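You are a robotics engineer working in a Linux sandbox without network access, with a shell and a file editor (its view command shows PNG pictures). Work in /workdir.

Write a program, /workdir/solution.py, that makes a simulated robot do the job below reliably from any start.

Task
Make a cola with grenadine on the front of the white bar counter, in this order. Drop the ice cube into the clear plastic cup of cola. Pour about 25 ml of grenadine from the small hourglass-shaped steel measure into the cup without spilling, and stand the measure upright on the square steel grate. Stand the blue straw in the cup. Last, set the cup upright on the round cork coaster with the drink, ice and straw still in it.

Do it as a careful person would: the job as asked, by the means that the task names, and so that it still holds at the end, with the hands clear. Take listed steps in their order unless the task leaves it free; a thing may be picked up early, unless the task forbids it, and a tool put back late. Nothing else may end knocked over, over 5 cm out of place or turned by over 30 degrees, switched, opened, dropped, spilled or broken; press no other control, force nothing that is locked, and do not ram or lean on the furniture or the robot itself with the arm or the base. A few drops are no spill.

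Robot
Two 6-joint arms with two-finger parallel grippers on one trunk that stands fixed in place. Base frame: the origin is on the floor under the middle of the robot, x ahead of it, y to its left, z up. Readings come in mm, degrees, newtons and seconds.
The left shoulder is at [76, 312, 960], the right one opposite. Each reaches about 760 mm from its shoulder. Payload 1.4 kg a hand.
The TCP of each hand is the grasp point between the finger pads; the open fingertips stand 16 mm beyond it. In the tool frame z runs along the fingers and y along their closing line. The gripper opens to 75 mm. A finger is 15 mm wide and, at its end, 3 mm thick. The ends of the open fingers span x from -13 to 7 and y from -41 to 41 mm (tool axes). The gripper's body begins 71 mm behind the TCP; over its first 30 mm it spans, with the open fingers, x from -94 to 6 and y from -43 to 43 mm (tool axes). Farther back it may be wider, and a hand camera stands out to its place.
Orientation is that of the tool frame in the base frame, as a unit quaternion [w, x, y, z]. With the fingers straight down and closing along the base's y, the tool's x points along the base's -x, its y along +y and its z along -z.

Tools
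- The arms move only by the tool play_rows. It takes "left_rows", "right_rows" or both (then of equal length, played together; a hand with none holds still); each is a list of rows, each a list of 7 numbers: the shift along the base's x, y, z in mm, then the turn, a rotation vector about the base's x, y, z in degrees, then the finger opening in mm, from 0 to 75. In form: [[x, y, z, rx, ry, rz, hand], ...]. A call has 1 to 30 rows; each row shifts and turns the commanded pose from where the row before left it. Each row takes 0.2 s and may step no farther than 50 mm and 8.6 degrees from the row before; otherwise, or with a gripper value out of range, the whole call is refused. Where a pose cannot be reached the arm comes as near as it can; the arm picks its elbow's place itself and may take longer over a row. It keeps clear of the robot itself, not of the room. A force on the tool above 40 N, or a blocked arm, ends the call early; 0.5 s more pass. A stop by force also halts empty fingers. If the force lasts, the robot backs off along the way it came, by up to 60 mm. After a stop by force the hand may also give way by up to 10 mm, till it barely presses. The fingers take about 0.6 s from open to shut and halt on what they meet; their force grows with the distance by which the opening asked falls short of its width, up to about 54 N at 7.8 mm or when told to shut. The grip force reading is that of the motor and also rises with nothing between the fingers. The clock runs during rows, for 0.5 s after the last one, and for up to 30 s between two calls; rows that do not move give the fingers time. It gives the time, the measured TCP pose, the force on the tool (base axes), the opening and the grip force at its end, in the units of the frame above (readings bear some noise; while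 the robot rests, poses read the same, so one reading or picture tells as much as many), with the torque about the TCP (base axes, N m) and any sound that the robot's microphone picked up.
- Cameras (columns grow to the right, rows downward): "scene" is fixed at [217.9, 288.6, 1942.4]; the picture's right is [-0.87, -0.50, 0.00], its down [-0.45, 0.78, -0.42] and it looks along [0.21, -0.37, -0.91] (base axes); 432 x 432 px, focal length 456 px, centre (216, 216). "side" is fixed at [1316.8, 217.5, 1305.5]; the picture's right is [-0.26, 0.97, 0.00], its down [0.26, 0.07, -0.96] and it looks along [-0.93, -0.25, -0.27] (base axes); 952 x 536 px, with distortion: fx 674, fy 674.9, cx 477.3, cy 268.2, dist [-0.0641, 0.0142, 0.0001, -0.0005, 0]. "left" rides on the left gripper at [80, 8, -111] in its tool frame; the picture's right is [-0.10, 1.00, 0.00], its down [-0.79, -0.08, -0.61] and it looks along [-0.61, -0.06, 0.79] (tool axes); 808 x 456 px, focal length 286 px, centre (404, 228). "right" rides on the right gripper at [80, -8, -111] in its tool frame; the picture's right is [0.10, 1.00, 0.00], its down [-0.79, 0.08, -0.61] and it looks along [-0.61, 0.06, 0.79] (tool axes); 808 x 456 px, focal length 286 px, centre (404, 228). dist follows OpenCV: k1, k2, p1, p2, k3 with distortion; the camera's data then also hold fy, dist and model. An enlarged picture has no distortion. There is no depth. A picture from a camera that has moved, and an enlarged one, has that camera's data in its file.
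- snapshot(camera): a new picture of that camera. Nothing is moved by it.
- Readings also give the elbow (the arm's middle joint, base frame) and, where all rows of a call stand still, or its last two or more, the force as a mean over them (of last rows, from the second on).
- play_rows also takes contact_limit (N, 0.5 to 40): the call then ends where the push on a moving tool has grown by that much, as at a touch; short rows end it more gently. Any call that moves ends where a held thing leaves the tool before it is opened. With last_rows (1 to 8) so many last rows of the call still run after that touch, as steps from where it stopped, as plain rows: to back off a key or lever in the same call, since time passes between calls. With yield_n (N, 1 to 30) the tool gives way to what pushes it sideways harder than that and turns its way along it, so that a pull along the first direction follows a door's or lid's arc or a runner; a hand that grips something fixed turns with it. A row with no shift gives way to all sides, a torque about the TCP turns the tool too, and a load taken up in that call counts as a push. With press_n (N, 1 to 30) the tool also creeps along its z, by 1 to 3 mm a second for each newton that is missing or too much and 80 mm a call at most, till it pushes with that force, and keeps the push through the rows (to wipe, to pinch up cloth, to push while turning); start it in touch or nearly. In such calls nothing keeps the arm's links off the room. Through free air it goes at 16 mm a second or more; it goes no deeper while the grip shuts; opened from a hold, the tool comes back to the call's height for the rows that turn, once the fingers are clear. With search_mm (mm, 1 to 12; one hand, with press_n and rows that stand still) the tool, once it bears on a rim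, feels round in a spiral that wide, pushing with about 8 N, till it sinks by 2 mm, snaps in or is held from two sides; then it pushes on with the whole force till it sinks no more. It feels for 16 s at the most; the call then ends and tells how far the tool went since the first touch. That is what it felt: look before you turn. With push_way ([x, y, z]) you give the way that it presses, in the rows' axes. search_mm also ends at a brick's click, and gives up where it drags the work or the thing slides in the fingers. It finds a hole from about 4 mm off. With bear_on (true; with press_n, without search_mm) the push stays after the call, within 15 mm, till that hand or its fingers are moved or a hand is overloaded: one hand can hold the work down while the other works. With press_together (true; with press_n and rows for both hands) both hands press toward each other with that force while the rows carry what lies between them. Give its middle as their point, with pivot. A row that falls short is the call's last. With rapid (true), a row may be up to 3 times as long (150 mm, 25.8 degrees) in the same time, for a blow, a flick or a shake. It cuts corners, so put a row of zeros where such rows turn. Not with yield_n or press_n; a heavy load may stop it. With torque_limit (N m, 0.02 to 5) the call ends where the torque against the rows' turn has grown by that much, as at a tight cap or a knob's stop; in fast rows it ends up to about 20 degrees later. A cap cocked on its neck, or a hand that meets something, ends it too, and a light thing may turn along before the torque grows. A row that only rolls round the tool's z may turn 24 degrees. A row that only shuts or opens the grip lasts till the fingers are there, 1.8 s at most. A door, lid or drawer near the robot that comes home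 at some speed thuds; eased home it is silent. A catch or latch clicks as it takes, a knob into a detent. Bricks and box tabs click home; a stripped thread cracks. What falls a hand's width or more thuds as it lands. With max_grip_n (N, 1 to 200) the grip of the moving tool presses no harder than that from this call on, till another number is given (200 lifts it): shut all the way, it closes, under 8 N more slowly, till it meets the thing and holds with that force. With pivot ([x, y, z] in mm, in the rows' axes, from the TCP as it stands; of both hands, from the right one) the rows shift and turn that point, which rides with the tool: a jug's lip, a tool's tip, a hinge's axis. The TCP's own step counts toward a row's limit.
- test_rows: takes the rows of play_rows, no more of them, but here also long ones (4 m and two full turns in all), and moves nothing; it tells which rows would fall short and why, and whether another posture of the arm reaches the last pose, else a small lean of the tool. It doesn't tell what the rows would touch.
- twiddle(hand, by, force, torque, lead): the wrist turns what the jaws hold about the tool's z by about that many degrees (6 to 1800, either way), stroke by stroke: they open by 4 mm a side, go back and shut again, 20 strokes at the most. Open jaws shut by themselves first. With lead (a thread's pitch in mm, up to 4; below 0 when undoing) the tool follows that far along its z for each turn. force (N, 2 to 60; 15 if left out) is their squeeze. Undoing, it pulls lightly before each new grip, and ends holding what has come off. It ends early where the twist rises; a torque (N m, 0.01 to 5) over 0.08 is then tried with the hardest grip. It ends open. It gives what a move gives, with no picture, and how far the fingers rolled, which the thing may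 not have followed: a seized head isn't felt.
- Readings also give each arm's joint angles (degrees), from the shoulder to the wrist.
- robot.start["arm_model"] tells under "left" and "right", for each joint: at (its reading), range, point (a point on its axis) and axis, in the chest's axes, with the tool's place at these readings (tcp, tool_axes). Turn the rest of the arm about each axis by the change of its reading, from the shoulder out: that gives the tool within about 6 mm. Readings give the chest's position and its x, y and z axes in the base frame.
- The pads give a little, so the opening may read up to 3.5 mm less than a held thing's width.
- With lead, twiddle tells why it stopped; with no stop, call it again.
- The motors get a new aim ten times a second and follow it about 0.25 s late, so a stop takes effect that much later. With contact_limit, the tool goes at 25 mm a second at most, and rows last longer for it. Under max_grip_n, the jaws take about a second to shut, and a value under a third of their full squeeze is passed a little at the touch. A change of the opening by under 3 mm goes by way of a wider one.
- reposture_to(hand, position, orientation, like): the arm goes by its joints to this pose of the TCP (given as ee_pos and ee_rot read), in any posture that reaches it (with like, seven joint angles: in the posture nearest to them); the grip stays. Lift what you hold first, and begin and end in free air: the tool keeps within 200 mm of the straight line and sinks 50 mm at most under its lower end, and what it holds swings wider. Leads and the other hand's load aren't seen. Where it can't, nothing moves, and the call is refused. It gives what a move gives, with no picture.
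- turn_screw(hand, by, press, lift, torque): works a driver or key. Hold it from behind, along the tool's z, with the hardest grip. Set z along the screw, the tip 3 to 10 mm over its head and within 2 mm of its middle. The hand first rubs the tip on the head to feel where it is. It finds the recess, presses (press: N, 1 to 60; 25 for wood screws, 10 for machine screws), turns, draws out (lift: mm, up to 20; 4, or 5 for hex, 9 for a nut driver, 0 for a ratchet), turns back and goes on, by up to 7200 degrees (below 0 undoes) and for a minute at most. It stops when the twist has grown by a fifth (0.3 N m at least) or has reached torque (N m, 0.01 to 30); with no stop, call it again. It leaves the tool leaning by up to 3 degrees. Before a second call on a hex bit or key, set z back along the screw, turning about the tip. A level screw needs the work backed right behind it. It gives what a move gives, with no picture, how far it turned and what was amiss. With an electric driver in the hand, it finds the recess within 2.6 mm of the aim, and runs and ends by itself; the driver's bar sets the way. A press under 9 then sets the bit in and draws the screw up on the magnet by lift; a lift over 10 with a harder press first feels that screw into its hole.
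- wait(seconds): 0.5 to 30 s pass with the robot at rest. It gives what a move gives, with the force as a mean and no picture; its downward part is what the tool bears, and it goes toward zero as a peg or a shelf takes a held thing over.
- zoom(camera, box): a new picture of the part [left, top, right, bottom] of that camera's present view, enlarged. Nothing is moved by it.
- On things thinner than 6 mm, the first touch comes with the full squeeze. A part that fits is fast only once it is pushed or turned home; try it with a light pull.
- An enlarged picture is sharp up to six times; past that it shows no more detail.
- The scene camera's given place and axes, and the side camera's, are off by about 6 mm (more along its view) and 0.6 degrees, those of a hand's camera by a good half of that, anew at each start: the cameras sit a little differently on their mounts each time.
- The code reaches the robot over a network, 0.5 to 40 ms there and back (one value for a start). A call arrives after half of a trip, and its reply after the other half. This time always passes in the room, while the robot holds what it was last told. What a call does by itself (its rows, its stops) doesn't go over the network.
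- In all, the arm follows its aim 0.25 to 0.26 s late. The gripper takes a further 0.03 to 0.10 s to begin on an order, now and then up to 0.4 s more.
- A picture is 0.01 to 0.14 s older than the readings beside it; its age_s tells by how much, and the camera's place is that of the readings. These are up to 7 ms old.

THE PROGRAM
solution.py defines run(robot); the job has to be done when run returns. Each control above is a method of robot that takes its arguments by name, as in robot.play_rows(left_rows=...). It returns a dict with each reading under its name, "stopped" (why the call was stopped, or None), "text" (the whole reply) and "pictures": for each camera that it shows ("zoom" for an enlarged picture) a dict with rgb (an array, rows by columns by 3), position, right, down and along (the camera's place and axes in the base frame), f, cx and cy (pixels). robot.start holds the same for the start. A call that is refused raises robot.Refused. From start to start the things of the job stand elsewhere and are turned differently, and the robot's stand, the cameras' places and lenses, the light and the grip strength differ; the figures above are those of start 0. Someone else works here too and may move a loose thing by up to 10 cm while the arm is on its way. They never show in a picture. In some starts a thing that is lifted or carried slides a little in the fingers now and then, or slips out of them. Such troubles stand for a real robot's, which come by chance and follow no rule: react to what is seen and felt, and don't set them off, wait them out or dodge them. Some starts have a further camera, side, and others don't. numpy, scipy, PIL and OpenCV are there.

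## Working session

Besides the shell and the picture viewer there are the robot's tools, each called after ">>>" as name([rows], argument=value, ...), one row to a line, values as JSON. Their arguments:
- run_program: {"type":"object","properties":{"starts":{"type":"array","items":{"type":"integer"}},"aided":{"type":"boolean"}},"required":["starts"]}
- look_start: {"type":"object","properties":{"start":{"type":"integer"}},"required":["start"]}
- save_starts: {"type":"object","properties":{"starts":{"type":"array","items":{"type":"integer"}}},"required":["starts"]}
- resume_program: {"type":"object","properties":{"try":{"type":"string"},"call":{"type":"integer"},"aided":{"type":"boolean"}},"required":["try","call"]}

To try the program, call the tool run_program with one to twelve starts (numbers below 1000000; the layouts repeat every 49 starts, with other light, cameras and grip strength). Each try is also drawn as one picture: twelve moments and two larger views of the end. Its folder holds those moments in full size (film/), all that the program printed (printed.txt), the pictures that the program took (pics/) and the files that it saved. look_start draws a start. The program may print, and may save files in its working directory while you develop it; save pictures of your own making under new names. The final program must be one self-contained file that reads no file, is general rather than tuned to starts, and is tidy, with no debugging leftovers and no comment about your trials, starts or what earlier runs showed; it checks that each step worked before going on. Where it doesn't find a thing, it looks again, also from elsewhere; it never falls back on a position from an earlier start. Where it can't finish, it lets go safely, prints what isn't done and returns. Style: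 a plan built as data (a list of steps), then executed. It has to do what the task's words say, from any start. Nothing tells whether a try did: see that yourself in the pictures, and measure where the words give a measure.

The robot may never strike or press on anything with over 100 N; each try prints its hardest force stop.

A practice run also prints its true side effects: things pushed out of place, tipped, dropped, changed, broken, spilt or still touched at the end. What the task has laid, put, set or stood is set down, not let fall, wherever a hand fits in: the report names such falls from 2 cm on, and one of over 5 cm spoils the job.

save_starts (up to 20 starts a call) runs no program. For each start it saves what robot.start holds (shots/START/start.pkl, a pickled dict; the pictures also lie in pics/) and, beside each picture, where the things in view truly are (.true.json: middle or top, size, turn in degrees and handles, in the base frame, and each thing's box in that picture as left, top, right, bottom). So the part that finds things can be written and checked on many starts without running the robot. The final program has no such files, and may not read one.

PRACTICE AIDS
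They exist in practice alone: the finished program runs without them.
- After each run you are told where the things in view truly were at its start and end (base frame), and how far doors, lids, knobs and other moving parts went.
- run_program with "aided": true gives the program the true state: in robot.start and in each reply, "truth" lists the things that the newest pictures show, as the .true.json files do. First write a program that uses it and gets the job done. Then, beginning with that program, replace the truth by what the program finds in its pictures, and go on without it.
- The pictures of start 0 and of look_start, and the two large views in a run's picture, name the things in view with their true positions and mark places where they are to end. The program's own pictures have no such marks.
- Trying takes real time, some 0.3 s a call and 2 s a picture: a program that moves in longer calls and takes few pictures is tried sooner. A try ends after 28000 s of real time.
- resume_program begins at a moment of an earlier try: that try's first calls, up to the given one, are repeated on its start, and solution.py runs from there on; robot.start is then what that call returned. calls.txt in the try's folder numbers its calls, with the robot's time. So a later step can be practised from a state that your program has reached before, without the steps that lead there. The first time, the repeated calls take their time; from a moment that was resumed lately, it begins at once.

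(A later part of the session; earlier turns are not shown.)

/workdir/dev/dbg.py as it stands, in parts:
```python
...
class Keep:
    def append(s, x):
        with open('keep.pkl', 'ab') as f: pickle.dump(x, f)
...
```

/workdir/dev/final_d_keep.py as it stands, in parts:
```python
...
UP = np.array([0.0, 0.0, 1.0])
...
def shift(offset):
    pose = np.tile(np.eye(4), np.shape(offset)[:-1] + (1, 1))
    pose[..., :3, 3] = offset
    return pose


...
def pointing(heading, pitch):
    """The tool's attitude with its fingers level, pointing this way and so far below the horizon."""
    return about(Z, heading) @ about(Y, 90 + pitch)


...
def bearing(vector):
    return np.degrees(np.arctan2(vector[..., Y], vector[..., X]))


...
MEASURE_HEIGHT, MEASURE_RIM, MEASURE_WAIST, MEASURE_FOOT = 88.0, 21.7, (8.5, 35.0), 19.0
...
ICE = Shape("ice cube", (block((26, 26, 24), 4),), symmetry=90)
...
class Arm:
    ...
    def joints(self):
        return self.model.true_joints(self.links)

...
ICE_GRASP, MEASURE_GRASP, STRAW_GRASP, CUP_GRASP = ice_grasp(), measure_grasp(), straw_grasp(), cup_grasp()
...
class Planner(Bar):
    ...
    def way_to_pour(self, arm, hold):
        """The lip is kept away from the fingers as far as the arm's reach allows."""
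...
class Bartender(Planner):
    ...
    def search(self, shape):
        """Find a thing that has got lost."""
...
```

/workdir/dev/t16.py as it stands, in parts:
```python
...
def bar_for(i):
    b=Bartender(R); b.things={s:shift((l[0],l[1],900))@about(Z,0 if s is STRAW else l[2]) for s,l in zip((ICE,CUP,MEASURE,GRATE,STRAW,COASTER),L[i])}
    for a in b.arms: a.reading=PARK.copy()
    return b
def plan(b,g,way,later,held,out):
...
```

```bash
cd /workdir; cat dev/t44.py; echo ------; cat dev/t31.py; echo -----; cat dev/t16.py; echo ----; cat dev/x5.py; grep -h "grip 0" runs/0[2-4]*/log.txt | awk '$5>25 && $5<48 {print int($5)}' | sort -n | uniq -c
```

```text
from t16 import *
for i in eval(sys.argv[1]):
    b=bar_for(i); out=[]; t0=time.time(); b.things.pop(ICE,0); g=MEASURE_GRASP
    h=plan(b,g,b.way_to_pour,b.way_to_grate,None,out)
    if h:
        arm,tool=h; hold=np.linalg.inv(tool); w=b.way_to_pour(arm,hold); T=arm.chain.tool(w.joints[-1])
        down=(np.linalg.inv(T@hold)[:3,:3]@-UP); aside=(bearing(down)+180)%360-180
        out.append('aside %.0f rim-in-tool %s'%(aside, apply(hold,np.array([[0,0,88.]]))[0].round()))
        plan(b,g,b.way_to_grate,None,h,out)
    print(i,*out,'%.0fs'%(time.time()-t0),flush=True)
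------
from t16 import *
for i in (1,11,9,31,43):
  b=bar_for(i); b.things.pop(ICE)
  for arm in b.arms:
    for tool in MEASURE_GRASP.tools[:4]:
        hold=np.linalg.inv(tool); row=[]
        for A in (38,48,58,68,78,90):
          for sw in (0,.25,.5):
            tilts=np.linspace(0,64,6); past,over=(np.interp(tilts,POUR[:,0],POUR[:,c]) for c in (1,2))
            heading,aside,swirl=grid(range(-60,61,4),(A,-A),(sw,)); cup=place(b.things[CUP])
            toward=(bearing(cup-arm.chain.root)+heading+aside)[:,None]+np.outer(swirl*aside,tilts/tilts[-1]); facing=bearing(tool[:3,Z])
            m=(shift(cup)@about(Z,toward)@shift(vectors(past,0,CUP_HEIGHT+over))@about(Y,tilts)@shift((-MEASURE_RIM,0,-MEASURE_HEIGHT))@about(Z,-aside-facing)[:,None])
            q=arm.chain.solve(m@tool); r=arm.room(q).min(1); row.append(int(r.max()))
        if max(row)>0: print(i,arm.side,int(np.degrees(np.arcsin(-tool[2,2]))+.5),np.array(row).reshape(-1,3).tolist())
-----
from lib import *
# offline planning on all layouts
L=np.load('layouts.npy'); st=pickle.load(open('../shots/0/start.pkl','rb'))
class R: start=st
def bar_for(i):
    b=Bartender(R); b.things={s:shift((l[0],l[1],900))@about(Z,0 if s is STRAW else l[2]) for s,l in zip((ICE,CUP,MEASURE,GRATE,STRAW,COASTER),L[i])}
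    for a in b.arms: a.reading=PARK.copy()
    return b
def plan(b,g,way,later,held,out):
    for _ in range(3):
        if held is None:
            held=b.choose(g,way,later) or b.choose(g,lambda a,h:b.way_to_counter(a,h,g))
            if not held: out.append('FAILpick'); return
            out.append(f"{g.shape.name[:2]}:{held[0].side[0]}{np.degrees(np.arcsin(-held[1][2,2])):.0f}/{b.way_to_pick(held[0],g,held[1]).cost:.0f}+{g.costs[np.argmin(np.abs(g.tools-held[1]).sum((1,2)))]:.0f}")
        arm,tool=held; hold=np.linalg.inv(tool); w=way(arm,hold)
        if w: out.append('>%.0f'%w.cost); return held
        b.things.pop(g.shape); w=b.way_to_counter(arm,hold,g)
        if not w: out.append('FAILrelay'); return
        b.things[g.shape]=arm.chain.tool(w.joints[-1])@hold; out.append(f'RELAY{place(b.things[g.shape])[:2].astype(int)}'); held=None
    out.append('FAIL')
if __name__=='__main__':
  for i in eval(sys.argv[1]):
    b=bar_for(i); out=[]; t0=time.time(); only=sys.argv[2] if len(sys.argv)>2 else 'imsc'
    if 'i' in only: plan(b,ICE_GRASP,b.way_to_drop_ice,None,None,out)
    b.things.pop(ICE,0)
    if 'm' in only:
        h=plan(b,MEASURE_GRASP,b.way_to_pour,b.way_to_grate,None,out)
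        if h: plan(b,MEASURE_GRASP,b.way_to_grate,None,h,out)
    b.things[MEASURE]=shift((0,0,14))@b.things[GRATE]
    if 's' in only: plan(b,STRAW_GRASP,b.way_to_insert,None,None,out)
    b.things.pop(STRAW,0)
    if 'c' in only: plan(b,CUP_GRASP,b.way_to_coaster,None,None,out)
    print(i,*out,'%.0fs'%(time.time()-t0),flush=True)
----
D.side = True
D.resume = ('/workdir/runs/019_start356/state_4.pkl', 4)
_v = open('/workdir/dev/variant.txt').read().split('\n'); open('/workdir/dev/variant.txt', 'w').write('\n'.join(_v[1:]))
_force, _down, _fwd, _pitch = map(float, _v[0].split())
object.__setattr__(MEASURE_GRASP, 'force', _force); object.__setattr__(MEASURE_GRASP, 'widths', (10, 48))
object.__setattr__(MEASURE_GRASP, 'tools', shift(np.array([[_fwd, 0, MEASURE_HEIGHT - _down]])) @ pointing(0, np.array([_pitch])))
object.__setattr__(MEASURE_GRASP, 'costs', np.zeros(1))
class Enough(BaseException): pass
@wrap(Arm, 'play')
def _(old, s, aims, **k):
    if s.held is not MEASURE or k: return old(s, aims, **k)
    for i in range(0, len(aims), 3):
        t = old(s, aims[i:i + 3]); side('carry', place(s.tool) - 30 * UP, 80)
        m = D.truth[MEASURE]; tell('w', s.width, 'tcp', place(s.tool), 'in tool', apply(np.linalg.inv(s.tool), rel(MEASURE)[None])[0], 'tilt', m['tilt'], 'pic', D.n)
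        if t or m['tilt'] > 60: raise Enough
@wrap(Bartender, 'bring')
def _(old, s, *a): old(s, *a); raise Enough
_run2 = run
def run(robot):
    print(_v[0])
    try: _run2(robot)
    except Enough: pass
     63 25
      1 26
      2 38
     25 39
     26 40
     15 41
      3 42
```

```bash
cd /workdir; grep -H "held hand" runs/0[2-4]*/log.txt | grep measure | sed 's/runs\///; s/\/log.txt//' | cut -c1-150 | awk '{print}' | python3 -c "
import sys,re
for l in sys.stdin:
    m=re.search(r'held hand (\S+) \[(.*?)\]',l)
    d=list(map(float,m.group(2).split()))
    print(l.strip()) if abs(d[2])>4 or max(map(abs,d[3:]))>6 else None
" | head -40
```

```text
027_start467:[219] held hand 0.29 [ -0.6   1.  -18.6   1.3  -6.   -0. ] measure est-true [-10.6  -2.3   2.1] tilt 4/3 pic [84]
027_start467:[225] held hand 0.25 [-10.6  41.1   4.1  34.    4.   -0.5] measure est-true [-10.6  14.5  18.1] tilt 34/3 pic [86]
027_start467:[263] held hand 0.18 [  0.8 -29.2   0.2 -20.4   1.    0.2] measure est-true [ -2.2 -21.   19.7] tilt 21/3 pic [96]
028_start467:[174] held hand 0.49 [ 3.2  1.   8.5  0.1 -0.6  0. ] measure est-true [ 0.5  0.2 -1.3] tilt 1/1 pic [55]
028_start467:[174] held hand 0.46 [-1.   0.2 19.1 -0.5  4.  -0. ] measure est-true [-0.4 -0.3 -0.8] tilt 5/1 pic [56]
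028_start467:[180] held hand 0.55 [ 2.1  3.1  8.3  1.3 -0.8 -0. ] measure est-true [ 1.4  1.5 -0.1] tilt 2/1 pic [59]
028_start467:[180] held hand 0.41 [-10.7   1.3  19.3  -0.2  12.6   0.2] measure est-true [-1.2  1.1 -0.1] tilt 12/1 pic [60]
028_start467:[218] held hand 0.61 [ 3.9 -1.3  8.3 -1.1 -2.9  0. ] measure est-true [ 1.8 -7.1  0.4] tilt 0/3 pic [69]
028_start467:[218] held hand 0.45 [-12.2   2.8  18.1   2.2  12.5   0.1] measure est-true [-3.  -5.3 -1.3] tilt 15/3 pic [70]
028_start485:[175] held hand 0.53 [ 2.4 -0.2  8.2 -1.4  0.4  0. ] measure est-true [-1.3  1.4 -1.5] tilt 2/2 pic [47]
028_start485:[175] held hand 0.38 [-26.4 -13.2  14.6 -10.5  14.3   0.2] measure est-true [-19.9  -4.7  -7.5] tilt 19/2 pic [48]
028_start485:[181] held hand 0.58 [ 3.3  3.7  8.1  2.  -1.4 -0.1] measure est-true [-1.9  0.8 -0.5] tilt 2/2 pic [51]
028_start485:[181] held hand 0.42 [14.5 35.4 10.7 16.6 -3.6 -0.5] measure est-true [ 7.3 21.4 -9.7] tilt 16/2 pic [52]
028_start485:[222] held hand 0.54 [ 5.2 -2.2  8.1 -1.8 -2.9  0. ] measure est-true [-2.3  1.6  1.9] tilt 1/3 pic [61]
028_start485:[222] held hand 0.39 [-22.6  -3.4  20.2  -2.5  19.4   0.4] measure est-true [-13.8   1.1   0.8] tilt 22/3 pic [62]
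028_start500:[186] held hand 0.54 [-0.7  1.7  9.6  1.3  0.6 -0. ] measure est-true [-0.1  0.1  0.5] tilt 2/2 pic [47]
028_start500:[186] held hand 0.53 [ 0.3  1.9 19.6  1.4 -0.6 -0. ] measure est-true [-0.2  0.1  0.4] tilt 1/2 pic [48]
028_start500:[193] held hand 0.48 [ 1.7  2.4  9.7  1.8 -3.3  0.1] measure est-true [0.2 0.1 1. ] tilt 3/0 pic [51]
028_start500:[193] held hand 0.50 [-0.6  2.6 19.9  2.  -0.3  0. ] measure est-true [ 0.3 -0.2  1.4] tilt 1/0 pic [52]
028_start500:[244] held hand 0.53 [ 1.   1.7  9.4  0.7 -2.   0. ] measure est-true [-0.8  0.4  0.3] tilt 2/1 pic [62]
028_start500:[244] held hand 0.40 [14.  -0.9 15.1  1.3 -5.   0.1] measure est-true [ 9.9 -2.8 -4.1] tilt 5/1 pic [63]
028_start512:[181] held hand 0.44 [ 0.2 -0.9  9.5 -0.9  1.3  0. ] measure est-true [ 2.2 -0.5 -0.7] tilt 3/2 pic [47]
028_start512:[181] held hand 0.36 [-20.7  -2.4  14.9  -3.5   9.8   0. ] measure est-true [-12.5  -0.1  -6.2] tilt 12/2 pic [48]
028_start512:[188] held hand 0.49 [ 5.1  0.2  9.7  0.9 -4.6  0. ] measure est-true [ 3.3 -1.2  1.4] tilt 3/2 pic [51]
028_start512:[188] held hand 0.41 [-15.5  -3.4  15.   -0.    6.9  -0.1] measure est-true [-8.9 -4.2 -3.8] tilt 9/2 pic [52]
028_start512:[242] held hand 0.46 [ 4.  -0.6  9.3 -0.1 -2.9 -0. ] measure est-true [ 1.3  1.9 -0.8] tilt 1/3 pic [62]
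028_start512:[242] held hand 0.33 [-19.5   0.6  21.6   0.4  17.    0.2] measure est-true [-7.8  2.8 -1.2] tilt 20/3 pic [63]
028_start523:[248] held hand 0.52 [ 4.2 -3.6  9.9 -2.9 -3.   0. ] measure est-true [ 2.8  0.5 -0. ] tilt 3/1 pic [69]
028_start523:[248] held hand 0.49 [-0.3 -1.1 20.2  0.1  2.6  0. ] measure est-true [2.4 0.8 0.2] tilt 4/1 pic [70]
028_start523:[256] held hand 0.62 [ 5.3  3.3  9.8  3.3 -4.2 -0.1] measure est-true [ 0.   2.7 -0.7] tilt 3/2 pic [73]
028_start523:[256] held hand 0.41 [ 17.8  16.6  16.   12.2 -10.9  -0.4] measure est-true [ 7.1  9.1 -5.8] tilt 14/2 pic [74]
028_start523:[344] held hand 0.57 [ 2.1  1.8  8.8  0.7 -0.4 -0. ] measure est-true [ 0.4  2.3 -1.6] tilt 1/1 pic [95]
028_start523:[344] held hand 0.22 [ 41.1  37.7  11.4  21.7 -29.   -0.1] measure est-true [ 18.8  23.  -17.1] tilt 35/1 pic [96]
028_start523:[351] held hand 0.49 [ 1.5  0.4  8.9  0.4 -0.4  0. ] measure est-true [ 6.4 -3.3  1.2] tilt 5/5 pic [99]
028_start523:[351] held hand 0.33 [-26.   -6.2   9.9  -5.8  13.3  -0.3] measure est-true [-9.8 -5.2 -8.3] tilt 10/5 pic [100]
028_start542:[186] held hand 0.58 [-1.9  1.1 10.2  1.8  2.3 -0. ] measure est-true [-1.5  0.2  0.5] tilt 4/1 pic [70]
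028_start542:[186] held hand 0.58 [-1.9  1.3 20.3  2.2  2.5 -0. ] measure est-true [-1.5  0.2  0.5] tilt 5/1 pic [71]
028_start542:[193] held hand 0.51 [ 0.5 -1.2  9.8 -1.7  0.2 -0. ] measure est-true [-0.7  0.5 -0.3] tilt 2/1 pic [74]
028_start542:[193] held hand 0.22 [-16.9  12.    5.1  12.3  17.5   0.1] measure est-true [ -4.9   3.1 -17.8] tilt 21/1 pic [75]
028_start542:[242] held hand 0.52 [-6.3  5.1  9.   4.4  4.7  0.1] measure est-true [-4.3  4.9 -1.6] tilt 7/1 pic [84]Traceback (most recent call last):
  File "<string>", line 6, in <module>
    print(l.strip()) if abs(d[2])>4 or max(map(abs,d[3:]))>6 else None
    ~~~~~^^^^^^^^^^^
BrokenPipeError: [Errno 32] Broken pipe
```

```bash
cd /workdir; cmp solution.py dev/final_d.py && echo "solution.py is final_d"; ls runs | tail -4; grep -l "x5\|variant" runs/0*/solution.py 2>/dev/null | head; for d in runs/02[0-2]_*; do echo == $d; head -c 900 $d/printed.txt; done 2>/dev/null | head -120
```

```text
solution.py is final_d
048_start651
049_start651
050_start651
051_start651
runs/021_start356/solution.py
runs/022_start356/solution.py
runs/023_start356/solution.py
runs/024_start356/solution.py
runs/025_start356/solution.py
== runs/020_start356
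[146]   STOPPED stopped in row 1 (right hand): the held thing left the tool; the commanded pose is now the measured one
Traceback (most recent call last):
  File "solution.py", line 1812, in run
    D.bar, D.W, D.sidepic, D.robot.calls = Upk(open(D.resume[0], 'rb')).load(); D.calibrated = True; _resumed(D.bar, D.resume[1])
                                                                                                     ~~~~~~~~^^^^^^^^^^^^^^^^^^^^
  File "solution.py", line 1807, in _resumed
    if not carry_out(bar, step): return
           ~~~~~~~~~^^^^^^^^^^^
  File "solution.py", line 1731, in <lambda>
    new = lambda *a, **k: f(old, *a, **k)
                          ~^^^^^^^^^^^^^^
  File "solution.py", line 1796, in _
    t0 = time.time(); r = old(bar, step); say('==', step.words, r, 'real %.0f' % (time.time() - t0))
                          ~~~^^^^^^^^^^^
  File "solution.py== runs/021_start356
12 15 0 20
[138] w 42.0 tcp [ 657.9 -280.7  973.7] in tool [27.8  0.5  7.8] tilt 1 pic 11
[139] w 42.0 tcp [ 657.5 -280.7  988.9] in tool [28.1  0.6  7.4] tilt 2 pic 12
[140] w 42.0 tcp [ 657.9 -280.7  994.1] in tool [28.1  0.5  7.8] tilt 1 pic 13
[142] w 42.0 tcp [ 656.  -263.   996.8] in tool [27.7  1.2  8.2] tilt 2 pic 16
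[144] w 42.0 tcp [ 653.7 -229.1 1014.8] in tool [26.8 -0.5  7.9] tilt 2 pic 17
[146]   STOPPED stopped in row 3 (right hand): the held thing left the tool; the commanded pose is now the measured one
[146] w 12.8 tcp [ 649.4 -197.8 1042.8] in tool [94.  -8.2 98.4] tilt 90 pic 18
== runs/022_start356
200 24 6 25
[136] w 40.0 tcp [ 662.8 -279.1  963.5] in tool [20.   0.1  1.3] tilt 2 pic 11
[138] w 40.0 tcp [ 662.7 -278.1  980.6] in tool [20.9 -0.9  1.8] tilt 1 pic 12
[138] w 40.0 tcp [ 662.5 -278.1  984.2] in tool [20.5 -0.9  1.8] tilt 1 pic 13
[141] w 40.0 tcp [ 659.5 -256.7  991.4] in tool [20.6 -0.4  2.1] tilt 2 pic 16
[142] w 40.0 tcp [ 649.6 -216.5 1012.6] in tool [19.9 -0.9  1.8] tilt 2 pic 17
[143] w 40.0 tcp [ 633.7 -178.7 1033.4] in tool [19.7 -1.   1.7] tilt 2 pic 18
[144] w 40.0 tcp [ 610.4 -143.6 1054.9] in tool [20.1 -0.3  2.2] tilt 2 pic 19
[145] w 40.0 tcp [ 584.1 -113.3 1075.2] in tool [20.4  1.   2.1] tilt 1 pic 20
[146] w 40.0 tcp [ 550.3  -86.9 1100.4] in tool [20.7  0.2  2.1] tilt 1 pic 21
[148] w 40.0 tcp [ 544.1  -68.3 1090.2] in tool [21.   1.1  0.9] tilt 1 pic 22
[149] w 40.0 tcp [ 560.4  -54.7 1060.8] in tool [20.2  0.9  1.5] tilt 1 pic 23
[149] w 40.0 tcp [ 
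```

```bash
cd /workdir; for d in runs/02[2-5]_*; do echo == $d; cut -c1-110 $d/printed.txt | head -24; done; cd dev; timeout 500 python3 t44.py "range(0,49,4)"
```

```text
== runs/022_start356
200 24 6 25
[136] w 40.0 tcp [ 662.8 -279.1  963.5] in tool [20.   0.1  1.3] tilt 2 pic 11
[138] w 40.0 tcp [ 662.7 -278.1  980.6] in tool [20.9 -0.9  1.8] tilt 1 pic 12
[138] w 40.0 tcp [ 662.5 -278.1  984.2] in tool [20.5 -0.9  1.8] tilt 1 pic 13
[141] w 40.0 tcp [ 659.5 -256.7  991.4] in tool [20.6 -0.4  2.1] tilt 2 pic 16
[142] w 40.0 tcp [ 649.6 -216.5 1012.6] in tool [19.9 -0.9  1.8] tilt 2 pic 17
[143] w 40.0 tcp [ 633.7 -178.7 1033.4] in tool [19.7 -1.   1.7] tilt 2 pic 18
[144] w 40.0 tcp [ 610.4 -143.6 1054.9] in tool [20.1 -0.3  2.2] tilt 2 pic 19
[145] w 40.0 tcp [ 584.1 -113.3 1075.2] in tool [20.4  1.   2.1] tilt 1 pic 20
[146] w 40.0 tcp [ 550.3  -86.9 1100.4] in tool [20.7  0.2  2.1] tilt 1 pic 21
[148] w 40.0 tcp [ 544.1  -68.3 1090.2] in tool [21.   1.1  0.9] tilt 1 pic 22
[149] w 40.0 tcp [ 560.4  -54.7 1060.8] in tool [20.2  0.9  1.5] tilt 1 pic 23
[149] w 40.0 tcp [ 561.4  -53.9 1058.7] in tool [20.2  1.1  1.4] tilt 1 pic 24
[152] w 40.0 tcp [ 560.8  -53.1 1053.5] in tool [21.7  1.8  0.7] tilt 3 pic 28
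[152] w 40.0 tcp [ 561.   -52.9 1053.5] in tool [20.9  1.4  0.4] tilt 3 pic 29
== runs/023_start356
20 34 -4 25
[138] w 39.4 tcp [ 653.2 -279.5  954.4] in tool [ 7.5 -0.6  5.9] tilt 2 pic 11
[140] w 39.4 tcp [ 652.6 -279.5  970.7] in tool [ 8.  -0.6  5.7] tilt 1 pic 12
[140] w 39.4 tcp [ 652.1 -279.5  974. ] in tool [ 7.2 -0.6  5.9] tilt 2 pic 13
[143] w 39.4 tcp [ 651.3 -261.7  980.4] in tool [ 7.5 -2.4  5.8] tilt 2 pic 16
[144] w 39.4 tcp [ 648.9 -228.8  996.7] in tool [ 7.7 -1.6  6.2] tilt 2 pic 17
[145] w 39.4 tcp [ 642.1 -197.5 1015.5] in tool [ 7.5 -1.   6.1] tilt 2 pic 18
[146] w 39.4 tcp [ 630.4 -165.4 1033.4] in tool [ 7.6 -1.2  5.8] tilt 2 pic 19
[147] w 39.4 tcp [ 615.8 -137.4 1051. ] in tool [ 6.8 -1.   6.5] tilt 2 pic 20
[149] w 39.4 tcp [ 594.4 -110.8 1072.2] in tool [ 7.  -0.6  6.5] tilt 2 pic 21
[150] w 39.4 tcp [ 570.5  -87.8 1091.3] in tool [ 7.2 -0.9  6.4] tilt 2 pic 22
[152] w 38.8 tcp [ 561.5  -78.1 1070.2] in tool [ 8.2 -1.5  6.3] tilt 2 pic 23
[153] w 38.8 tcp [ 561.7  -78.  1046. ] in tool [ 8.1 -1.3  6.1] tilt 2 pic 24
[155] w 38.8 tcp [ 566.3  -73.3 1045.5] in tool [ 7.1 -2.2  6.9] tilt 2 pic 28
[156] w 38.8 tcp [ 576.   -65.6 1048.6] in tool [ 7.2 -2.5  6.9] tilt 2 pic 29
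[158] w 38.8 tcp [ 581.5  -60.  1048.2] in tool [ 7.8 -2.3  6.9] tilt 3 pic 30
[159] w 38.8 tcp [ 584.9  -55.9 1051.2] in tool [ 7.  -1.8  6.3] tilt 3 pic 31
[160] w 38.8 tcp [ 586.2  -54.3 1056.5] in tool [ 8.1 -0.9  7. ] tilt 2 pic 32
[161] w 38.8 tcp [ 585.3  -53.7 1059.2] in tool [ 7.1 -1.3  6.1] tilt 2 pic 33
[162] w 38.8 tcp [ 584.4  -54.2 1063.2] in tool [ 8.  -0.7  6.6] tilt 2 pic 34
[164] w 38.9 tcp [ 578.6  -53.3 1063. ] in tool [ 7.9 -2.2  6.2] tilt 3 pic 35
[165] w 38.9 tcp [ 568.4  -54.9 1067.5] in tool [ 9.5 -1.5  6.4] tilt 3 pic 36
[166] w 38.9 tcp [ 555.   -56.2 1069.4] in tool [ 9.5 -2.2  6.1] tilt 3 pic 37
[167] w 38.9 tcp [ 543.9  -55.3 1066.5] in tool [ 8.8 -1.   5.7] tilt 3 pic 38
== runs/024_start356
40 24 6 25
[137] w 40.1 tcp [ 663.3 -278.2  964.7] in tool [21.2 -0.8  1.3] tilt 2 pic 11
[138] w 40.1 tcp [ 663.8 -278.2  981.4] in tool [22.1 -0.9  1.1] tilt 2 pic 12
[139] w 40.1 tcp [ 663.5 -278.2  985.5] in tool [22.1 -0.9  1.4] tilt 2 pic 13
[141] w 40.1 tcp [ 661.2 -256.6  990.1] in tool [20.6 -0.5  1.3] tilt 2 pic 16
[142] w 40.1 tcp [ 655.4 -213.5 1012.3] in tool [20.9 -0.7  1.2] tilt 1 pic 17
[144] w 39.3 tcp [ 642.9 -173.3 1032.8] in tool [21.5 -1.   0.8] tilt 1 pic 18
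[145] w 39.3 tcp [ 624.5 -135.2 1054.3] in tool [21.4 -0.3  0.1] tilt 1 pic 19
[146] w 39.3 tcp [ 602.6  -99.4 1078. ] in tool [22.5  0.6  1.2] tilt 0 pic 20
[147] w 39.3 tcp [ 572.7  -68.8 1098.6] in tool [22.3  0.8  0.8] tilt 0 pic 21
[148] w 39.2 tcp [ 560.8  -54.2 1084.9] in tool [22.6  1.   0.6] tilt 1 pic 22
[149] w 39.2 tcp [ 560.8  -54.1 1058.6] in tool [21.4  1.   0.2] tilt 1 pic 23
[151] w 39.2 tcp [ 562.   -53.8 1054.7] in tool [22.5  0.1  0.9] tilt 1 pic 27
[152] w 39.2 tcp [ 562.4  -53.3 1055.1] in tool [22.2 -0.2  0.6] tilt 2 pic 28
== runs/025_start356
200 15 0 20
[136] w 41.5 tcp [ 657.7 -278.7  973.8] in tool [27.4 -0.4  8.8] tilt 2 pic 11
[137] w 41.5 tcp [ 657.2 -278.8  990.9] in tool [28.7 -0.4  8.7] tilt 2 pic 12
[138] w 41.5 tcp [ 657.2 -278.5  996.4] in tool [29.1 -0.7  8.8] tilt 2 pic 13
[140] w 41.5 tcp [ 655.9 -261.1  999.1] in tool [26.8 -1.9  8.5] tilt 2 pic 16
[141] w 41.5 tcp [ 653.9 -227.  1016.9] in tool [27.6 -1.8  8.5] tilt 2 pic 17
[143] w 41.5 tcp [ 646.6 -194.8 1034.1] in tool [27.8 -1.7  8.7] tilt 2 pic 18
[144] w 41.5 tcp [ 635.3 -163.3 1053.1] in tool [27.  -2.2  8. ] tilt 1 pic 19
[145] w 41.5 tcp [ 621.1 -134.7 1068.9] in tool [26.7 -1.6  8.1] tilt 1 pic 20
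[146] w 41.5 tcp [ 599.9 -108.3 1089.3] in tool [27.9 -1.2  9. ] tilt 1 pic 21
[147] w 41.5 tcp [ 575.7  -84.2 1107.2] in tool [27.8 -1.3  8.9] tilt 0 pic 22
[148] w 41.5 tcp [ 564.5  -74.5 1088.2] in tool [27.7 -1.3  9.3] tilt 1 pic 23
[150] w 41.5 tcp [ 564.6  -74.4 1065.6] in tool [27.2 -1.2  8.9] tilt 1 pic 24
[152] w 41.5 tcp [ 561.5  -75.2 1066.5] in tool [26.7 -1.1  9.8] tilt 1 pic 28
[153] w 41.5 tcp [ 561.1  -74.4 1066.5] in tool [26.6 -1.4 10.1] tilt 1 pic 29
0 me:r23/1+0 >4 aside -28 rim-in-tool [-19.   0. -16.] >1 0s
4 me:r20/1+4 >12 aside -48 rim-in-tool [-16.   0. -11.] >1 1s
8 me:r26/1+0 >7 aside -38 rim-in-tool [-19.   0. -16.] >1 1s
12 me:r23/2+0 >7 aside -38 rim-in-tool [-19.   0. -16.] >1 1s
16 me:r26/1+0 RELAY[535  18] me:l26/1+0 >12 aside -48 rim-in-tool [-19.   0. -16.] RELAY[535  18] me:r26/1+0 >1 2s
20 me:r23/1+0 >12 aside -48 rim-in-tool [-19.   0. -16.] >1 1s
24 me:l20/1+4 >12 aside -48 rim-in-tool [-16.   0. -11.] RELAY[558  63] me:r26/1+0 >1 1s
28 me:r23/1+0 >4 aside -28 rim-in-tool [-19.   0. -16.] >1 0s
32 me:r23/2+0 >13 aside -48 rim-in-tool [-19.   0. -16.] >1 1s
36 me:r23/1+0 >12 aside -48 rim-in-tool [-19.   0. -16.] >1 1s
40 me:r23/1+0 >15 aside 48 rim-in-tool [-19.   0. -16.] >1 1s
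44 me:r26/1+0 >12 aside 48 rim-in-tool [-19.   0. -16.] >1 1s
48 me:r20/1+4 >12 aside -48 rim-in-tool [-16.   0. -11.] >1 1s
```

```bash
cd /workdir/dev; cat > t73.py <<'EOF'
from t16 import *
import dataclasses
def grasp(x,z):
    pitch=np.array([17,20,23,26,29,32,36,44.])
    tools=shift(MEASURE_HEIGHT*UP)@pointing(0,pitch)@shift((x,0,z))
    return dataclasses.replace(MEASURE_GRASP,tools=tools,costs=0.1*np.abs(pitch-25))
G=[grasp(*a) for a in ((19,16),(23,16),(25,20),(30,26),(35,30))]
for i in eval(sys.argv[1]):
    row=[]
    for g in G:
        b=bar_for(i); b.things.pop(ICE,0); out=[]
        h=plan(b,g,b.way_to_pour,b.way_to_grate,None,out)
        if h:
            arm,tool=h; hold=np.linalg.inv(tool); w=b.way_to_pour(arm,hold); T=arm.chain.tool(w.joints[-1])
            down=(np.linalg.inv(T@hold)[:3,:3]@-UP); aside=(bearing(down)+180)%360-180
            last=[o for o in out if o.startswith('me:')][-1][3:].split('+')[0]
            row.append('%s%s a%+.0f c%.0f'%('R' if any('RELAY' in o for o in out) else ' ',last,aside,w.cost))
        else: row.append('   none')
    print('%2d'%i,' | '.join('%-19s'%r for r in row),flush=True)
EOF
(timeout 560 python3 t73.py "range(0,49,2)" > o1.txt &  timeout 560 python3 t73.py "range(1,49,2)" > o2.txt; wait); sort -n o1.txt o2.txt
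```

```text
 0  r23/1 a-28 c4      |  r26/1 a-28 c4      |  r26/1 a-28 c4      |  r29/1 a-28 c4      |  r32/1 a-28 c4     
 1 Rl20/5 a+58 c21     | Rl23/1 a+58 c29     | Rl23/5 a+58 c29     | Rl26/5 a-68 c31     | Rl29/3 a+68 c33    
 2  r26/1 a-38 c7      |  r26/1 a-38 c7      |  r26/1 a+38 c7      |  r29/1 a-38 c7      |  r32/1 a-38 c7     
 3  l23/1 a-48 c12     |  l23/1 a-48 c12     |  l26/1 a-48 c12     |  l29/1 a-48 c13     |  l29/3 a-48 c12    
 4  r20/5 a-48 c12     |  r23/1 a+48 c16     |  r26/1 a-58 c20     |  r29/1 a-58 c20     |  r32/1 a+58 c22    
 5  r23/1 a-28 c4      |  r23/1 a-28 c4      |  r26/1 a-28 c4      |  r29/1 a+28 c5      |  r29/3 a-28 c4     
 6  r26/1 a-48 c12     |  r26/1 a-48 c12     |  r29/1 a-48 c13     |  r29/2 a-48 c13     |  r32/1 a-48 c13    
 7  r20/5 a+48 c14     |  r26/1 a-58 c20     |  r26/1 a-58 c20     |  r29/1 a-58 c20     |  r29/3 a-58 c20    
 8  r26/1 a-38 c7      |  r26/1 a-38 c7      |  r29/1 a-38 c7      |  r32/1 a-38 c7      |  r32/1 a-38 c7     
 9  r23/1 a-58 c22     |  r23/1 a-58 c20     |  r23/5 a-58 c20     |  r29/1 a-68 c31     |  r29/3 a-68 c31    
10  r26/1 a+28 c4      |  r26/1 a-28 c4      |  r29/1 a+28 c4      |  r32/1 a+28 c4      |  r36/1 a-28 c4     
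11  r20/5 a-58 c20     |  r23/1 a-58 c24     |  r23/5 a-58 c24     |  r29/1 a+68 c33     |  r29/3 a-68 c31    
12  r23/2 a-38 c7      |  r26/1 a+38 c7      |  r26/2 a-38 c7      |  r29/2 a+38 c10     |  r29/4 a-38 c7     
13  r23/1 a-38 c7      |  r23/1 a-38 c7      |  r26/1 a-38 c8      |  r26/5 a+38 c7      |  r29/3 a-38 c8     
14  r23/1 a-68 c31     |  r23/1 a-68 c31     |  r23/5 a-68 c31     |  l29/1 a-48 c13     |  l32/1 a-48 c13    
15  r44/2 a+48 c13     |  r44/4 a-48 c13     |  r44/6 a-48 c13     |  r44/13 a-48 c13    |  r44/26 a-48 c13   
16 Rl26/1 a-48 c12     | Rl26/1 a-48 c12     | Rl26/1 a-48 c12     | Rl29/1 a-48 c12     | Rl32/1 a-48 c13    
17  r20/5 a-58 c20     |  r23/1 a-58 c26     |  r26/1 a-68 c31     |  r26/5 a-68 c31     |  r29/3 a+68 c32    
18  l23/1 a-15 c4      |  l23/2 a+15 c3      |  l23/6 a+15 c2      |  l29/1 a-28 c4      |  l32/1 a-28 c4     
19  r26/1 a-38 c7      |  r26/1 a-38 c7      |  r26/1 a-38 c7      |  r29/1 a-38 c7      |  r32/1 a-38 c7     
20  r23/1 a-48 c12     |  r23/1 a-48 c12     |  r26/1 a-48 c14     |  r26/5 a-48 c12     |  r29/3 a-48 c17    
21  r23/1 a-38 c12     |  r23/1 a-38 c9      |  r26/1 a-48 c12     |  r29/1 a-48 c12     |  r32/1 a-48 c13    
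22  r20/6 a-48 c12     |  r23/1 a-48 c16     |  r26/1 a-58 c20     |  r29/1 a-58 c20     |  r32/1 a-58 c22    
23  r23/1 a-48 c14     |  r23/1 a-48 c12     |  r23/5 a+48 c12     |  r26/5 a-48 c16     |  r32/1 a-58 c20    
24  l20/5 a-48 c12     |  l23/1 a-48 c16     |  l26/1 a-58 c20     |  l29/1 a+58 c20     |  l32/1 a-58 c22    
25  r23/1 a-28 c4      |  r26/1 a-28 c4      |  r26/1 a-28 c4      |  r29/1 a-28 c4      |  r32/1 a-28 c4     
26  r23/1 a-48 c16     |  r23/1 a+48 c12     |  r23/5 a-48 c12     |  r29/1 a-58 c20     |  r32/1 a-58 c20    
27  r26/1 a-38 c7      |  r26/1 a-38 c7      |  r26/1 a+38 c7      |  r29/1 a-38 c7      |  r32/1 a-38 c7     
28  r23/1 a-28 c4      |  r26/1 a-28 c4      |  r26/1 a-28 c4      |  r29/1 a-28 c4      |  r32/1 a-28 c4     
29  r23/1 a-28 c4      |  r26/1 a-28 c4      |  r26/1 a-28 c4      |  r29/1 a-28 c4      |  r32/1 a-28 c4     
30  r23/1 a-38 c7      |  r26/1 a+38 c7      |  r26/4 a+38 c7      |  r26/10 a-38 c7     |    none            
31 Rl23/1 a-58 c20     | Rl26/1 a+58 c21     | Rl26/1 a+58 c20     | Rl26/5 a-58 c20     | Rl29/3 a-58 c25    
32  r23/2 a-48 c13     |  r23/2 a+48 c12     |  r23/6 a-48 c12     |  r32/1 a-58 c20     |  r32/1 a-58 c20    
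33  l23/1 a-28 c4      |  l26/1 a-28 c4      |  l26/1 a-28 c4      |  l29/1 a+28 c4      |  l32/1 a-28 c4     
34  l23/1 a-28 c4      |  l23/1 a-28 c4      |  l26/1 a-28 c4      |  l29/1 a-28 c4      |  l29/4 a-28 c4     
35  r23/1 a+28 c4      |  r26/1 a-28 c4      |  r26/1 a-28 c4      |  r29/1 a-28 c4      |  r32/1 a-28 c4     
36  r23/1 a-48 c12     |  r26/1 a-48 c12     |  r26/1 a-48 c12     |  r29/1 a+48 c13     |  r32/1 a-48 c14    
37  r23/1 a-28 c4      |  r26/1 a-28 c4      |  r26/1 a-28 c4      |  r29/1 a-28 c4      |  r32/1 a-28 c4     
38  r26/1 a-38 c7      |  r26/1 a+38 c7      |  r26/1 a-38 c7      |  r29/1 a-38 c7      |  r29/3 a+38 c7     
39  r23/1 a-48 c12     |  r23/1 a-48 c12     |  r26/1 a-48 c12     |  r26/5 a-48 c12     |  r29/3 a-48 c15    
40  r23/1 a+48 c15     |  r23/1 a-48 c12     |  r23/5 a-48 c12     |  r29/1 a-58 c20     |  r32/1 a-58 c20    
41  l23/1 a-28 c4      |  l23/1 a-28 c4      |  l26/1 a-28 c4      |  l26/5 a-28 c4      |  l29/9 a-28 c4     
42  r26/1 a-28 c4      |  r26/1 a-28 c4      |  r29/1 a-28 c4      |  r29/1 a-28 c4      |  r32/1 a-28 c4     
43  r23/1 a-58 c20     |  r26/1 a-58 c20     |  r26/1 a-58 c20     |  r26/5 a-58 c20     |  r29/3 a+58 c21    
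44  r26/1 a+48 c12     |  r26/1 a-48 c12     |  r29/1 a-48 c13     |  r29/1 a-48 c13     |  r32/1 a-48 c13    
45  r23/1 a-38 c7      |  r23/1 a-38 c7      |  r26/1 a+38 c11     |  r26/5 a-38 c7      |  r32/1 a-48 c13    
46  r20/5 a-58 c20     |  r23/1 a+58 c23     |  r23/5 a+58 c23     |  r26/5 a-68 c31     |  r29/7 a-68 c31    
47  r23/1 a+28 c4      |  r26/1 a-28 c4      |  r26/1 a-28 c4      |  r29/1 a-28 c4      |  r32/1 a-28 c4     
48  r20/5 a-48 c12     |  r23/1 a-48 c16     |  r26/1 a-58 c20     |  r29/1 a-58 c20     |  r32/1 a-58 c22    
```

```bash
cd /workdir; cp dev/final_d.py solution.py; wc -l solution.py
```

```text
1757 solution.py
```

>>> run_program(starts=[654,655,656,657,658,659,669,670,671,672])

```text
start 654: the program ran to its end; ended at 307 s after 171 calls; force stops 0; side effects: none; picture: runs/052_start654/film.png
truly, at the start (base frame, mm): ice cube middle [399.0, 151.0, 912.0], turned 28.0 degrees; clear plastic cup middle [575.0, 52.0, 941.0], turned -97.0 degrees; spirit measure middle [657.0, -239.0, 944.0], turned -52.0 degrees; drip tray grate middle [530.0, -424.0, 907.0], turned 0.0 degrees; paper straw middle [430.0, 270.0, 904.0], turned -90.0 degrees; cup lane top [575.0, 52.0, 904.0], turned -97.0 degrees; coaster middle [486.0, -118.0, 903.0], turned 57.0 degrees
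truly, at the end (base frame, mm): ice cube middle [489.0, -108.0, 926.0], turned 80.0 degrees; clear plastic cup middle [492.0, -116.0, 947.0], turned -100.0 degrees; spirit measure middle [527.0, -428.0, 958.0], turned -78.0 degrees; drip tray grate middle [530.0, -424.0, 907.0], turned 0.0 degrees; paper straw middle [491.0, -140.0, 974.0], turned -124.0 degrees; cup lane top [492.0, -116.0, 910.0], turned -100.0 degrees; coaster middle [490.0, -122.0, 903.0], turned 57.0 degrees
The drink has risen by about 25 ml.
The drink stands on the coaster.

start 655: the program ran to its end; ended at 292 s after 168 calls; force stops 0; side effects: none; picture: runs/052_start655/film.png
truly, at the start (base frame, mm): ice cube middle [675.0, 363.0, 912.0], turned 67.0 degrees; clear plastic cup middle [473.0, 327.0, 941.0], turned -174.0 degrees; spirit measure middle [589.0, 50.0, 944.0], turned 36.0 degrees; drip tray grate middle [658.0, -121.0, 907.0], turned 128.0 degrees; paper straw middle [430.0, 470.0, 904.0], turned -90.0 degrees; cup lane top [473.0, 327.0, 904.0], turned -174.0 degrees; coaster middle [468.0, 81.0, 903.0], turned 1.0 degrees
truly, at the end (base frame, mm): ice cube middle [470.0, 73.0, 926.0], turned 9.0 degrees; clear plastic cup middle [467.0, 81.0, 947.0], turned 136.0 degrees; spirit measure middle [632.0, -116.0, 958.0], turned 35.0 degrees; drip tray grate middle [658.0, -121.0, 907.0], turned 128.0 degrees; paper straw middle [490.0, 83.0, 973.0], turned -160.0 degrees; cup lane top [467.0, 81.0, 910.0], turned 136.0 degrees; coaster middle [469.0, 81.0, 903.0], turned 1.0 degrees
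The drink has risen by about 25 ml.
The drink stands on the coaster.

start 656: the program ran to its end; ended at 303 s after 187 calls; force stops 0; side effects: none; picture: runs/052_start656/film.png
truly, at the start (base frame, mm): ice cube middle [629.0, -9.0, 912.0], turned -41.0 degrees; clear plastic cup middle [498.0, 13.0, 941.0], turned -58.0 degrees; spirit measure middle [692.0, -170.0, 944.0], turned 23.0 degrees; drip tray grate middle [638.0, -288.0, 907.0], turned 173.0 degrees; paper straw middle [530.0, 270.0, 904.0], turned -90.0 degrees; cup lane top [498.0, 13.0, 904.0], turned -58.0 degrees; coaster middle [564.0, -122.0, 903.0], turned 171.0 degrees
truly, at the end (base frame, mm): ice cube middle [562.0, -132.0, 927.0], turned -7.0 degrees; clear plastic cup middle [563.0, -124.0, 947.0], turned -58.0 degrees; spirit measure middle [640.0, -288.0, 958.0], turned 3.0 degrees; drip tray grate middle [638.0, -288.0, 907.0], turned 173.0 degrees; paper straw middle [582.0, -134.0, 972.0], turned 64.0 degrees; cup lane top [563.0, -124.0, 910.0], turned -58.0 degrees; coaster middle [565.0, -122.0, 903.0], turned 171.0 degrees
Trying to pour the grenadine into the cup: the grate is not where it was.
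The drink has risen by about 26 ml.
The drink stands on the coaster.

start 657: the program ran to its end; ended at 322 s after 194 calls; force stops 0; side effects: none; picture: runs/052_start657/film.png
truly, at the start (base frame, mm): ice cube middle [399.0, 262.0, 912.0], turned -87.0 degrees; clear plastic cup middle [502.0, 80.0, 941.0], turned 172.0 degrees; spirit measure middle [679.0, -121.0, 944.0], turned 8.0 degrees; drip tray grate middle [523.0, -252.0, 907.0], turned -8.0 degrees; paper straw middle [430.0, 370.0, 904.0], turned -90.0 degrees; cup lane top [502.0, 80.0, 904.0], turned 172.0 degrees; coaster middle [568.0, -49.0, 903.0], turned -86.0 degrees
truly, at the end (base frame, mm): ice cube middle [561.0, -59.0, 926.0], turned -100.0 degrees; clear plastic cup middle [564.0, -49.0, 947.0], turned 153.0 degrees; spirit measure middle [525.0, -252.0, 958.0], turned 9.0 degrees; drip tray grate middle [523.0, -252.0, 907.0], turned -8.0 degrees; paper straw middle [547.0, -63.0, 973.0], turned -45.0 degrees; cup lane top [564.0, -49.0, 910.0], turned 153.0 degrees; coaster middle [569.0, -49.0, 903.0], turned -86.0 degrees
Trying to drop the ice cube into the cup: the ice cube is not where it was.
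The drink has risen by about 25 ml.
The drink stands on the coaster.

start 658: the program ran to its end; ended at 298 s after 174 calls; force stops 0; side effects: none; picture: runs/052_start658/film.png
truly, at the start (base frame, mm): ice cube middle [582.0, 215.0, 912.0], turned -148.0 degrees; clear plastic cup middle [507.0, 32.0, 941.0], turned 37.0 degrees; spirit measure middle [563.0, -121.0, 944.0], turned -172.0 degrees; drip tray grate middle [562.0, -330.0, 907.0], turned 153.0 degrees; paper straw middle [430.0, 270.0, 904.0], turned -90.0 degrees; cup lane top [507.0, 32.0, 904.0], turned 37.0 degrees; coaster middle [436.0, -102.0, 903.0], turned -89.0 degrees
truly, at the end (base frame, mm): ice cube middle [444.0, -101.0, 926.0], turned -167.0 degrees; clear plastic cup middle [434.0, -102.0, 947.0], turned 21.0 degrees; spirit measure middle [565.0, -333.0, 958.0], turned 168.0 degrees; drip tray grate middle [562.0, -330.0, 907.0], turned 153.0 degrees; paper straw middle [444.0, -121.0, 972.0], turned -73.0 degrees; cup lane top [434.0, -102.0, 910.0], turned 21.0 degrees; coaster middle [438.0, -106.0, 903.0], turned -89.0 degrees
The drink has risen by about 25 ml.
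The drink stands on the coaster.

start 659: the program ran to its end; ended at 268 s after 228 calls; force stops 0; side effects: jigger tipped; spilled 28 ml or g; something was spilt; picture: runs/052_start659/film.png
truly, at the start (base frame, mm): ice cube middle [511.0, 196.0, 912.0], turned -64.0 degrees; clear plastic cup middle [529.0, 65.0, 941.0], turned 96.0 degrees; spirit measure middle [665.0, -181.0, 944.0], turned -86.0 degrees; drip tray grate middle [549.0, -317.0, 907.0], turned 128.0 degrees; paper straw middle [430.0, 270.0, 904.0], turned -90.0 degrees; cup lane top [529.0, 65.0, 904.0], turned 96.0 degrees; coaster middle [533.0, -63.0, 903.0], turned 97.0 degrees
truly, at the end (base frame, mm): ice cube middle [536.0, 63.0, 916.0], turned -116.0 degrees; clear plastic cup middle [529.0, 65.0, 941.0], turned 96.0 degrees; spirit measure middle [667.0, -242.0, 920.0], turned 15.0 degrees; drip tray grate middle [549.0, -317.0, 907.0], turned 128.0 degrees; paper straw middle [430.0, 270.0, 904.0], turned -90.0 degrees; cup lane top [529.0, 65.0, 904.0], turned 96.0 degrees; coaster middle [533.0, -63.0, 903.0], turned 97.0 degrees
Trying to drop the ice cube into the cup: the ice cube is not where it was.
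Trying to pour the grenadine into the cup: the measure has slipped from the fingers.
Trying to pour the grenadine into the cup: the right arm was stopped (stopped in row 2 (right hand): the held thing left the tool; the commanded pose is now the measured one).
Trying to pour the grenadine into the cup: the fingers missed the measure.
Trying to pour the grenadine into the cup: the fingers missed the measure.
Trying to pour the grenadine into the cup: the fingers missed the measure.
Trying to pour the grenadine into the cup: the fingers missed the measure.
Not done: pour the grenadine into the cup; stand the measure on the grate; stand the straw in the cup; set the cup, with the straw in it, on the coaster.

start 669: the program ran to its end; ended at 320 s after 195 calls; force stops 0; side effects: none; picture: runs/052_start669/film.png
truly, at the start (base frame, mm): ice cube middle [421.0, 65.0, 912.0], turned -137.0 degrees; clear plastic cup middle [547.0, 29.0, 941.0], turned -123.0 degrees; spirit measure middle [655.0, -236.0, 944.0], turned 116.0 degrees; drip tray grate middle [435.0, -278.0, 907.0], turned -76.0 degrees; paper straw middle [430.0, 270.0, 904.0], turned -90.0 degrees; cup lane top [547.0, 29.0, 904.0], turned -123.0 degrees; coaster middle [551.0, -109.0, 903.0], turned -85.0 degrees
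truly, at the end (base frame, mm): ice cube middle [549.0, -103.0, 926.0], turned -83.0 degrees; clear plastic cup middle [549.0, -112.0, 947.0], turned -127.0 degrees; spirit measure middle [435.0, -282.0, 958.0], turned 137.0 degrees; drip tray grate middle [435.0, -278.0, 907.0], turned -76.0 degrees; paper straw middle [572.0, -114.0, 973.0], turned 172.0 degrees; cup lane top [549.0, -112.0, 910.0], turned -127.0 degrees; coaster middle [554.0, -109.0, 903.0], turned -85.0 degrees
The drink has risen by about 25 ml.
Trying to stand the straw in the cup: the straw is not where it was.
The drink stands on the coaster.

start 670: the program ran to its end; ended at 645 s after 436 calls; force stops 0; side effects: jigger tipped; spilled 4 ml or g; something was spilt; picture: runs/052_start670/film.png
truly, at the start (base frame, mm): ice cube middle [753.0, 192.0, 912.0], turned -150.0 degrees; clear plastic cup middle [554.0, 241.0, 941.0], turned -89.0 degrees; spirit measure middle [620.0, 68.0, 944.0], turned 79.0 degrees; drip tray grate middle [815.0, -140.0, 907.0], turned 74.0 degrees; paper straw middle [580.0, 420.0, 904.0], turned -90.0 degrees; cup lane top [554.0, 241.0, 904.0], turned -89.0 degrees; coaster middle [531.0, -32.0, 903.0], turned 98.0 degrees
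truly, at the end (base frame, mm): ice cube middle [555.0, 238.0, 920.0], turned 163.0 degrees; clear plastic cup middle [554.0, 241.0, 941.0], turned -89.0 degrees; spirit measure middle [612.0, 117.0, 920.0], turned 92.0 degrees; drip tray grate middle [815.0, -140.0, 907.0], turned 74.0 degrees; paper straw middle [580.0, 420.0, 904.0], turned -90.0 degrees; cup lane top [554.0, 241.0, 904.0], turned -89.0 degrees; coaster middle [531.0, -32.0, 903.0], turned 98.0 degrees
The drink has risen by about 28 ml.
Trying to stand the measure on the grate: the right arm was stopped (stopped in row 11 (right hand): the held thing left the tool; the commanded pose is now the measured one).
Trying to stand the measure on the grate: the measure is not where it was.
Trying to stand the measure on the grate: the measure is not to be seen.
Trying to stand the measure on the grate: the measure is not where it was.
Trying to stand the measure on the grate: the measure is not to be seen.
Trying to stand the measure on the grate: the measure is not where it was.
Not done: stand the measure on the grate; stand the straw in the cup; set the cup, with the straw in it, on the coaster.

start 671: the program ran to its end; ended at 329 s after 211 calls; force stops 0; side effects: none; picture: runs/052_start671/film.png
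truly, at the start (base frame, mm): ice cube middle [714.0, 330.0, 912.0], turned -76.0 degrees; clear plastic cup middle [524.0, 298.0, 941.0], turned 177.0 degrees; spirit measure middle [730.0, 250.0, 944.0], turned 112.0 degrees; drip tray grate middle [711.0, 5.0, 907.0], turned 36.0 degrees; paper straw middle [530.0, 570.0, 904.0], turned -90.0 degrees; cup lane top [524.0, 298.0, 904.0], turned 177.0 degrees; coaster middle [510.0, 123.0, 903.0], turned 1.0 degrees
truly, at the end (base frame, mm): ice cube middle [505.0, 129.0, 928.0], turned 140.0 degrees; clear plastic cup middle [508.0, 122.0, 947.0], turned 163.0 degrees; spirit measure middle [700.0, 20.0, 958.0], turned 85.0 degrees; drip tray grate middle [711.0, 5.0, 907.0], turned 36.0 degrees; paper straw middle [486.0, 116.0, 973.0], turned 166.0 degrees; cup lane top [508.0, 122.0, 910.0], turned 163.0 degrees; coaster middle [511.0, 123.0, 903.0], turned 1.0 degrees
Trying to drop the ice cube into the cup: the left arm was stopped (stopped in row 10 (left hand): the held thing left the tool; the commanded pose is now the measured one).
The drink has risen by about 26 ml.
The drink stands on the coaster.

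start 672: the program ran to its end; ended at 279 s after 170 calls; force stops 0; side effects: none; picture: runs/052_start672/film.png
truly, at the start (base frame, mm): ice cube middle [427.0, -24.0, 912.0], turned -88.0 degrees; clear plastic cup middle [459.0, -116.0, 941.0], turned 21.0 degrees; spirit measure middle [670.0, -340.0, 944.0], turned 2.0 degrees; drip tray grate middle [514.0, -451.0, 907.0], turned 35.0 degrees; paper straw middle [430.0, 170.0, 904.0], turned -90.0 degrees; cup lane top [459.0, -116.0, 904.0], turned 21.0 degrees; coaster middle [490.0, -265.0, 903.0], turned 83.0 degrees
truly, at the end (base frame, mm): ice cube middle [493.0, -259.0, 926.0], turned -123.0 degrees; clear plastic cup middle [488.0, -266.0, 947.0], turned 8.0 degrees; spirit measure middle [519.0, -451.0, 958.0], turned -12.0 degrees; drip tray grate middle [514.0, -451.0, 907.0], turned 35.0 degrees; paper straw middle [510.0, -274.0, 974.0], turned 107.0 degrees; cup lane top [488.0, -266.0, 910.0], turned 8.0 degrees; coaster middle [491.0, -265.0, 903.0], turned 83.0 degrees
The drink has risen by about 25 ml.
The drink stands on the coaster.
```

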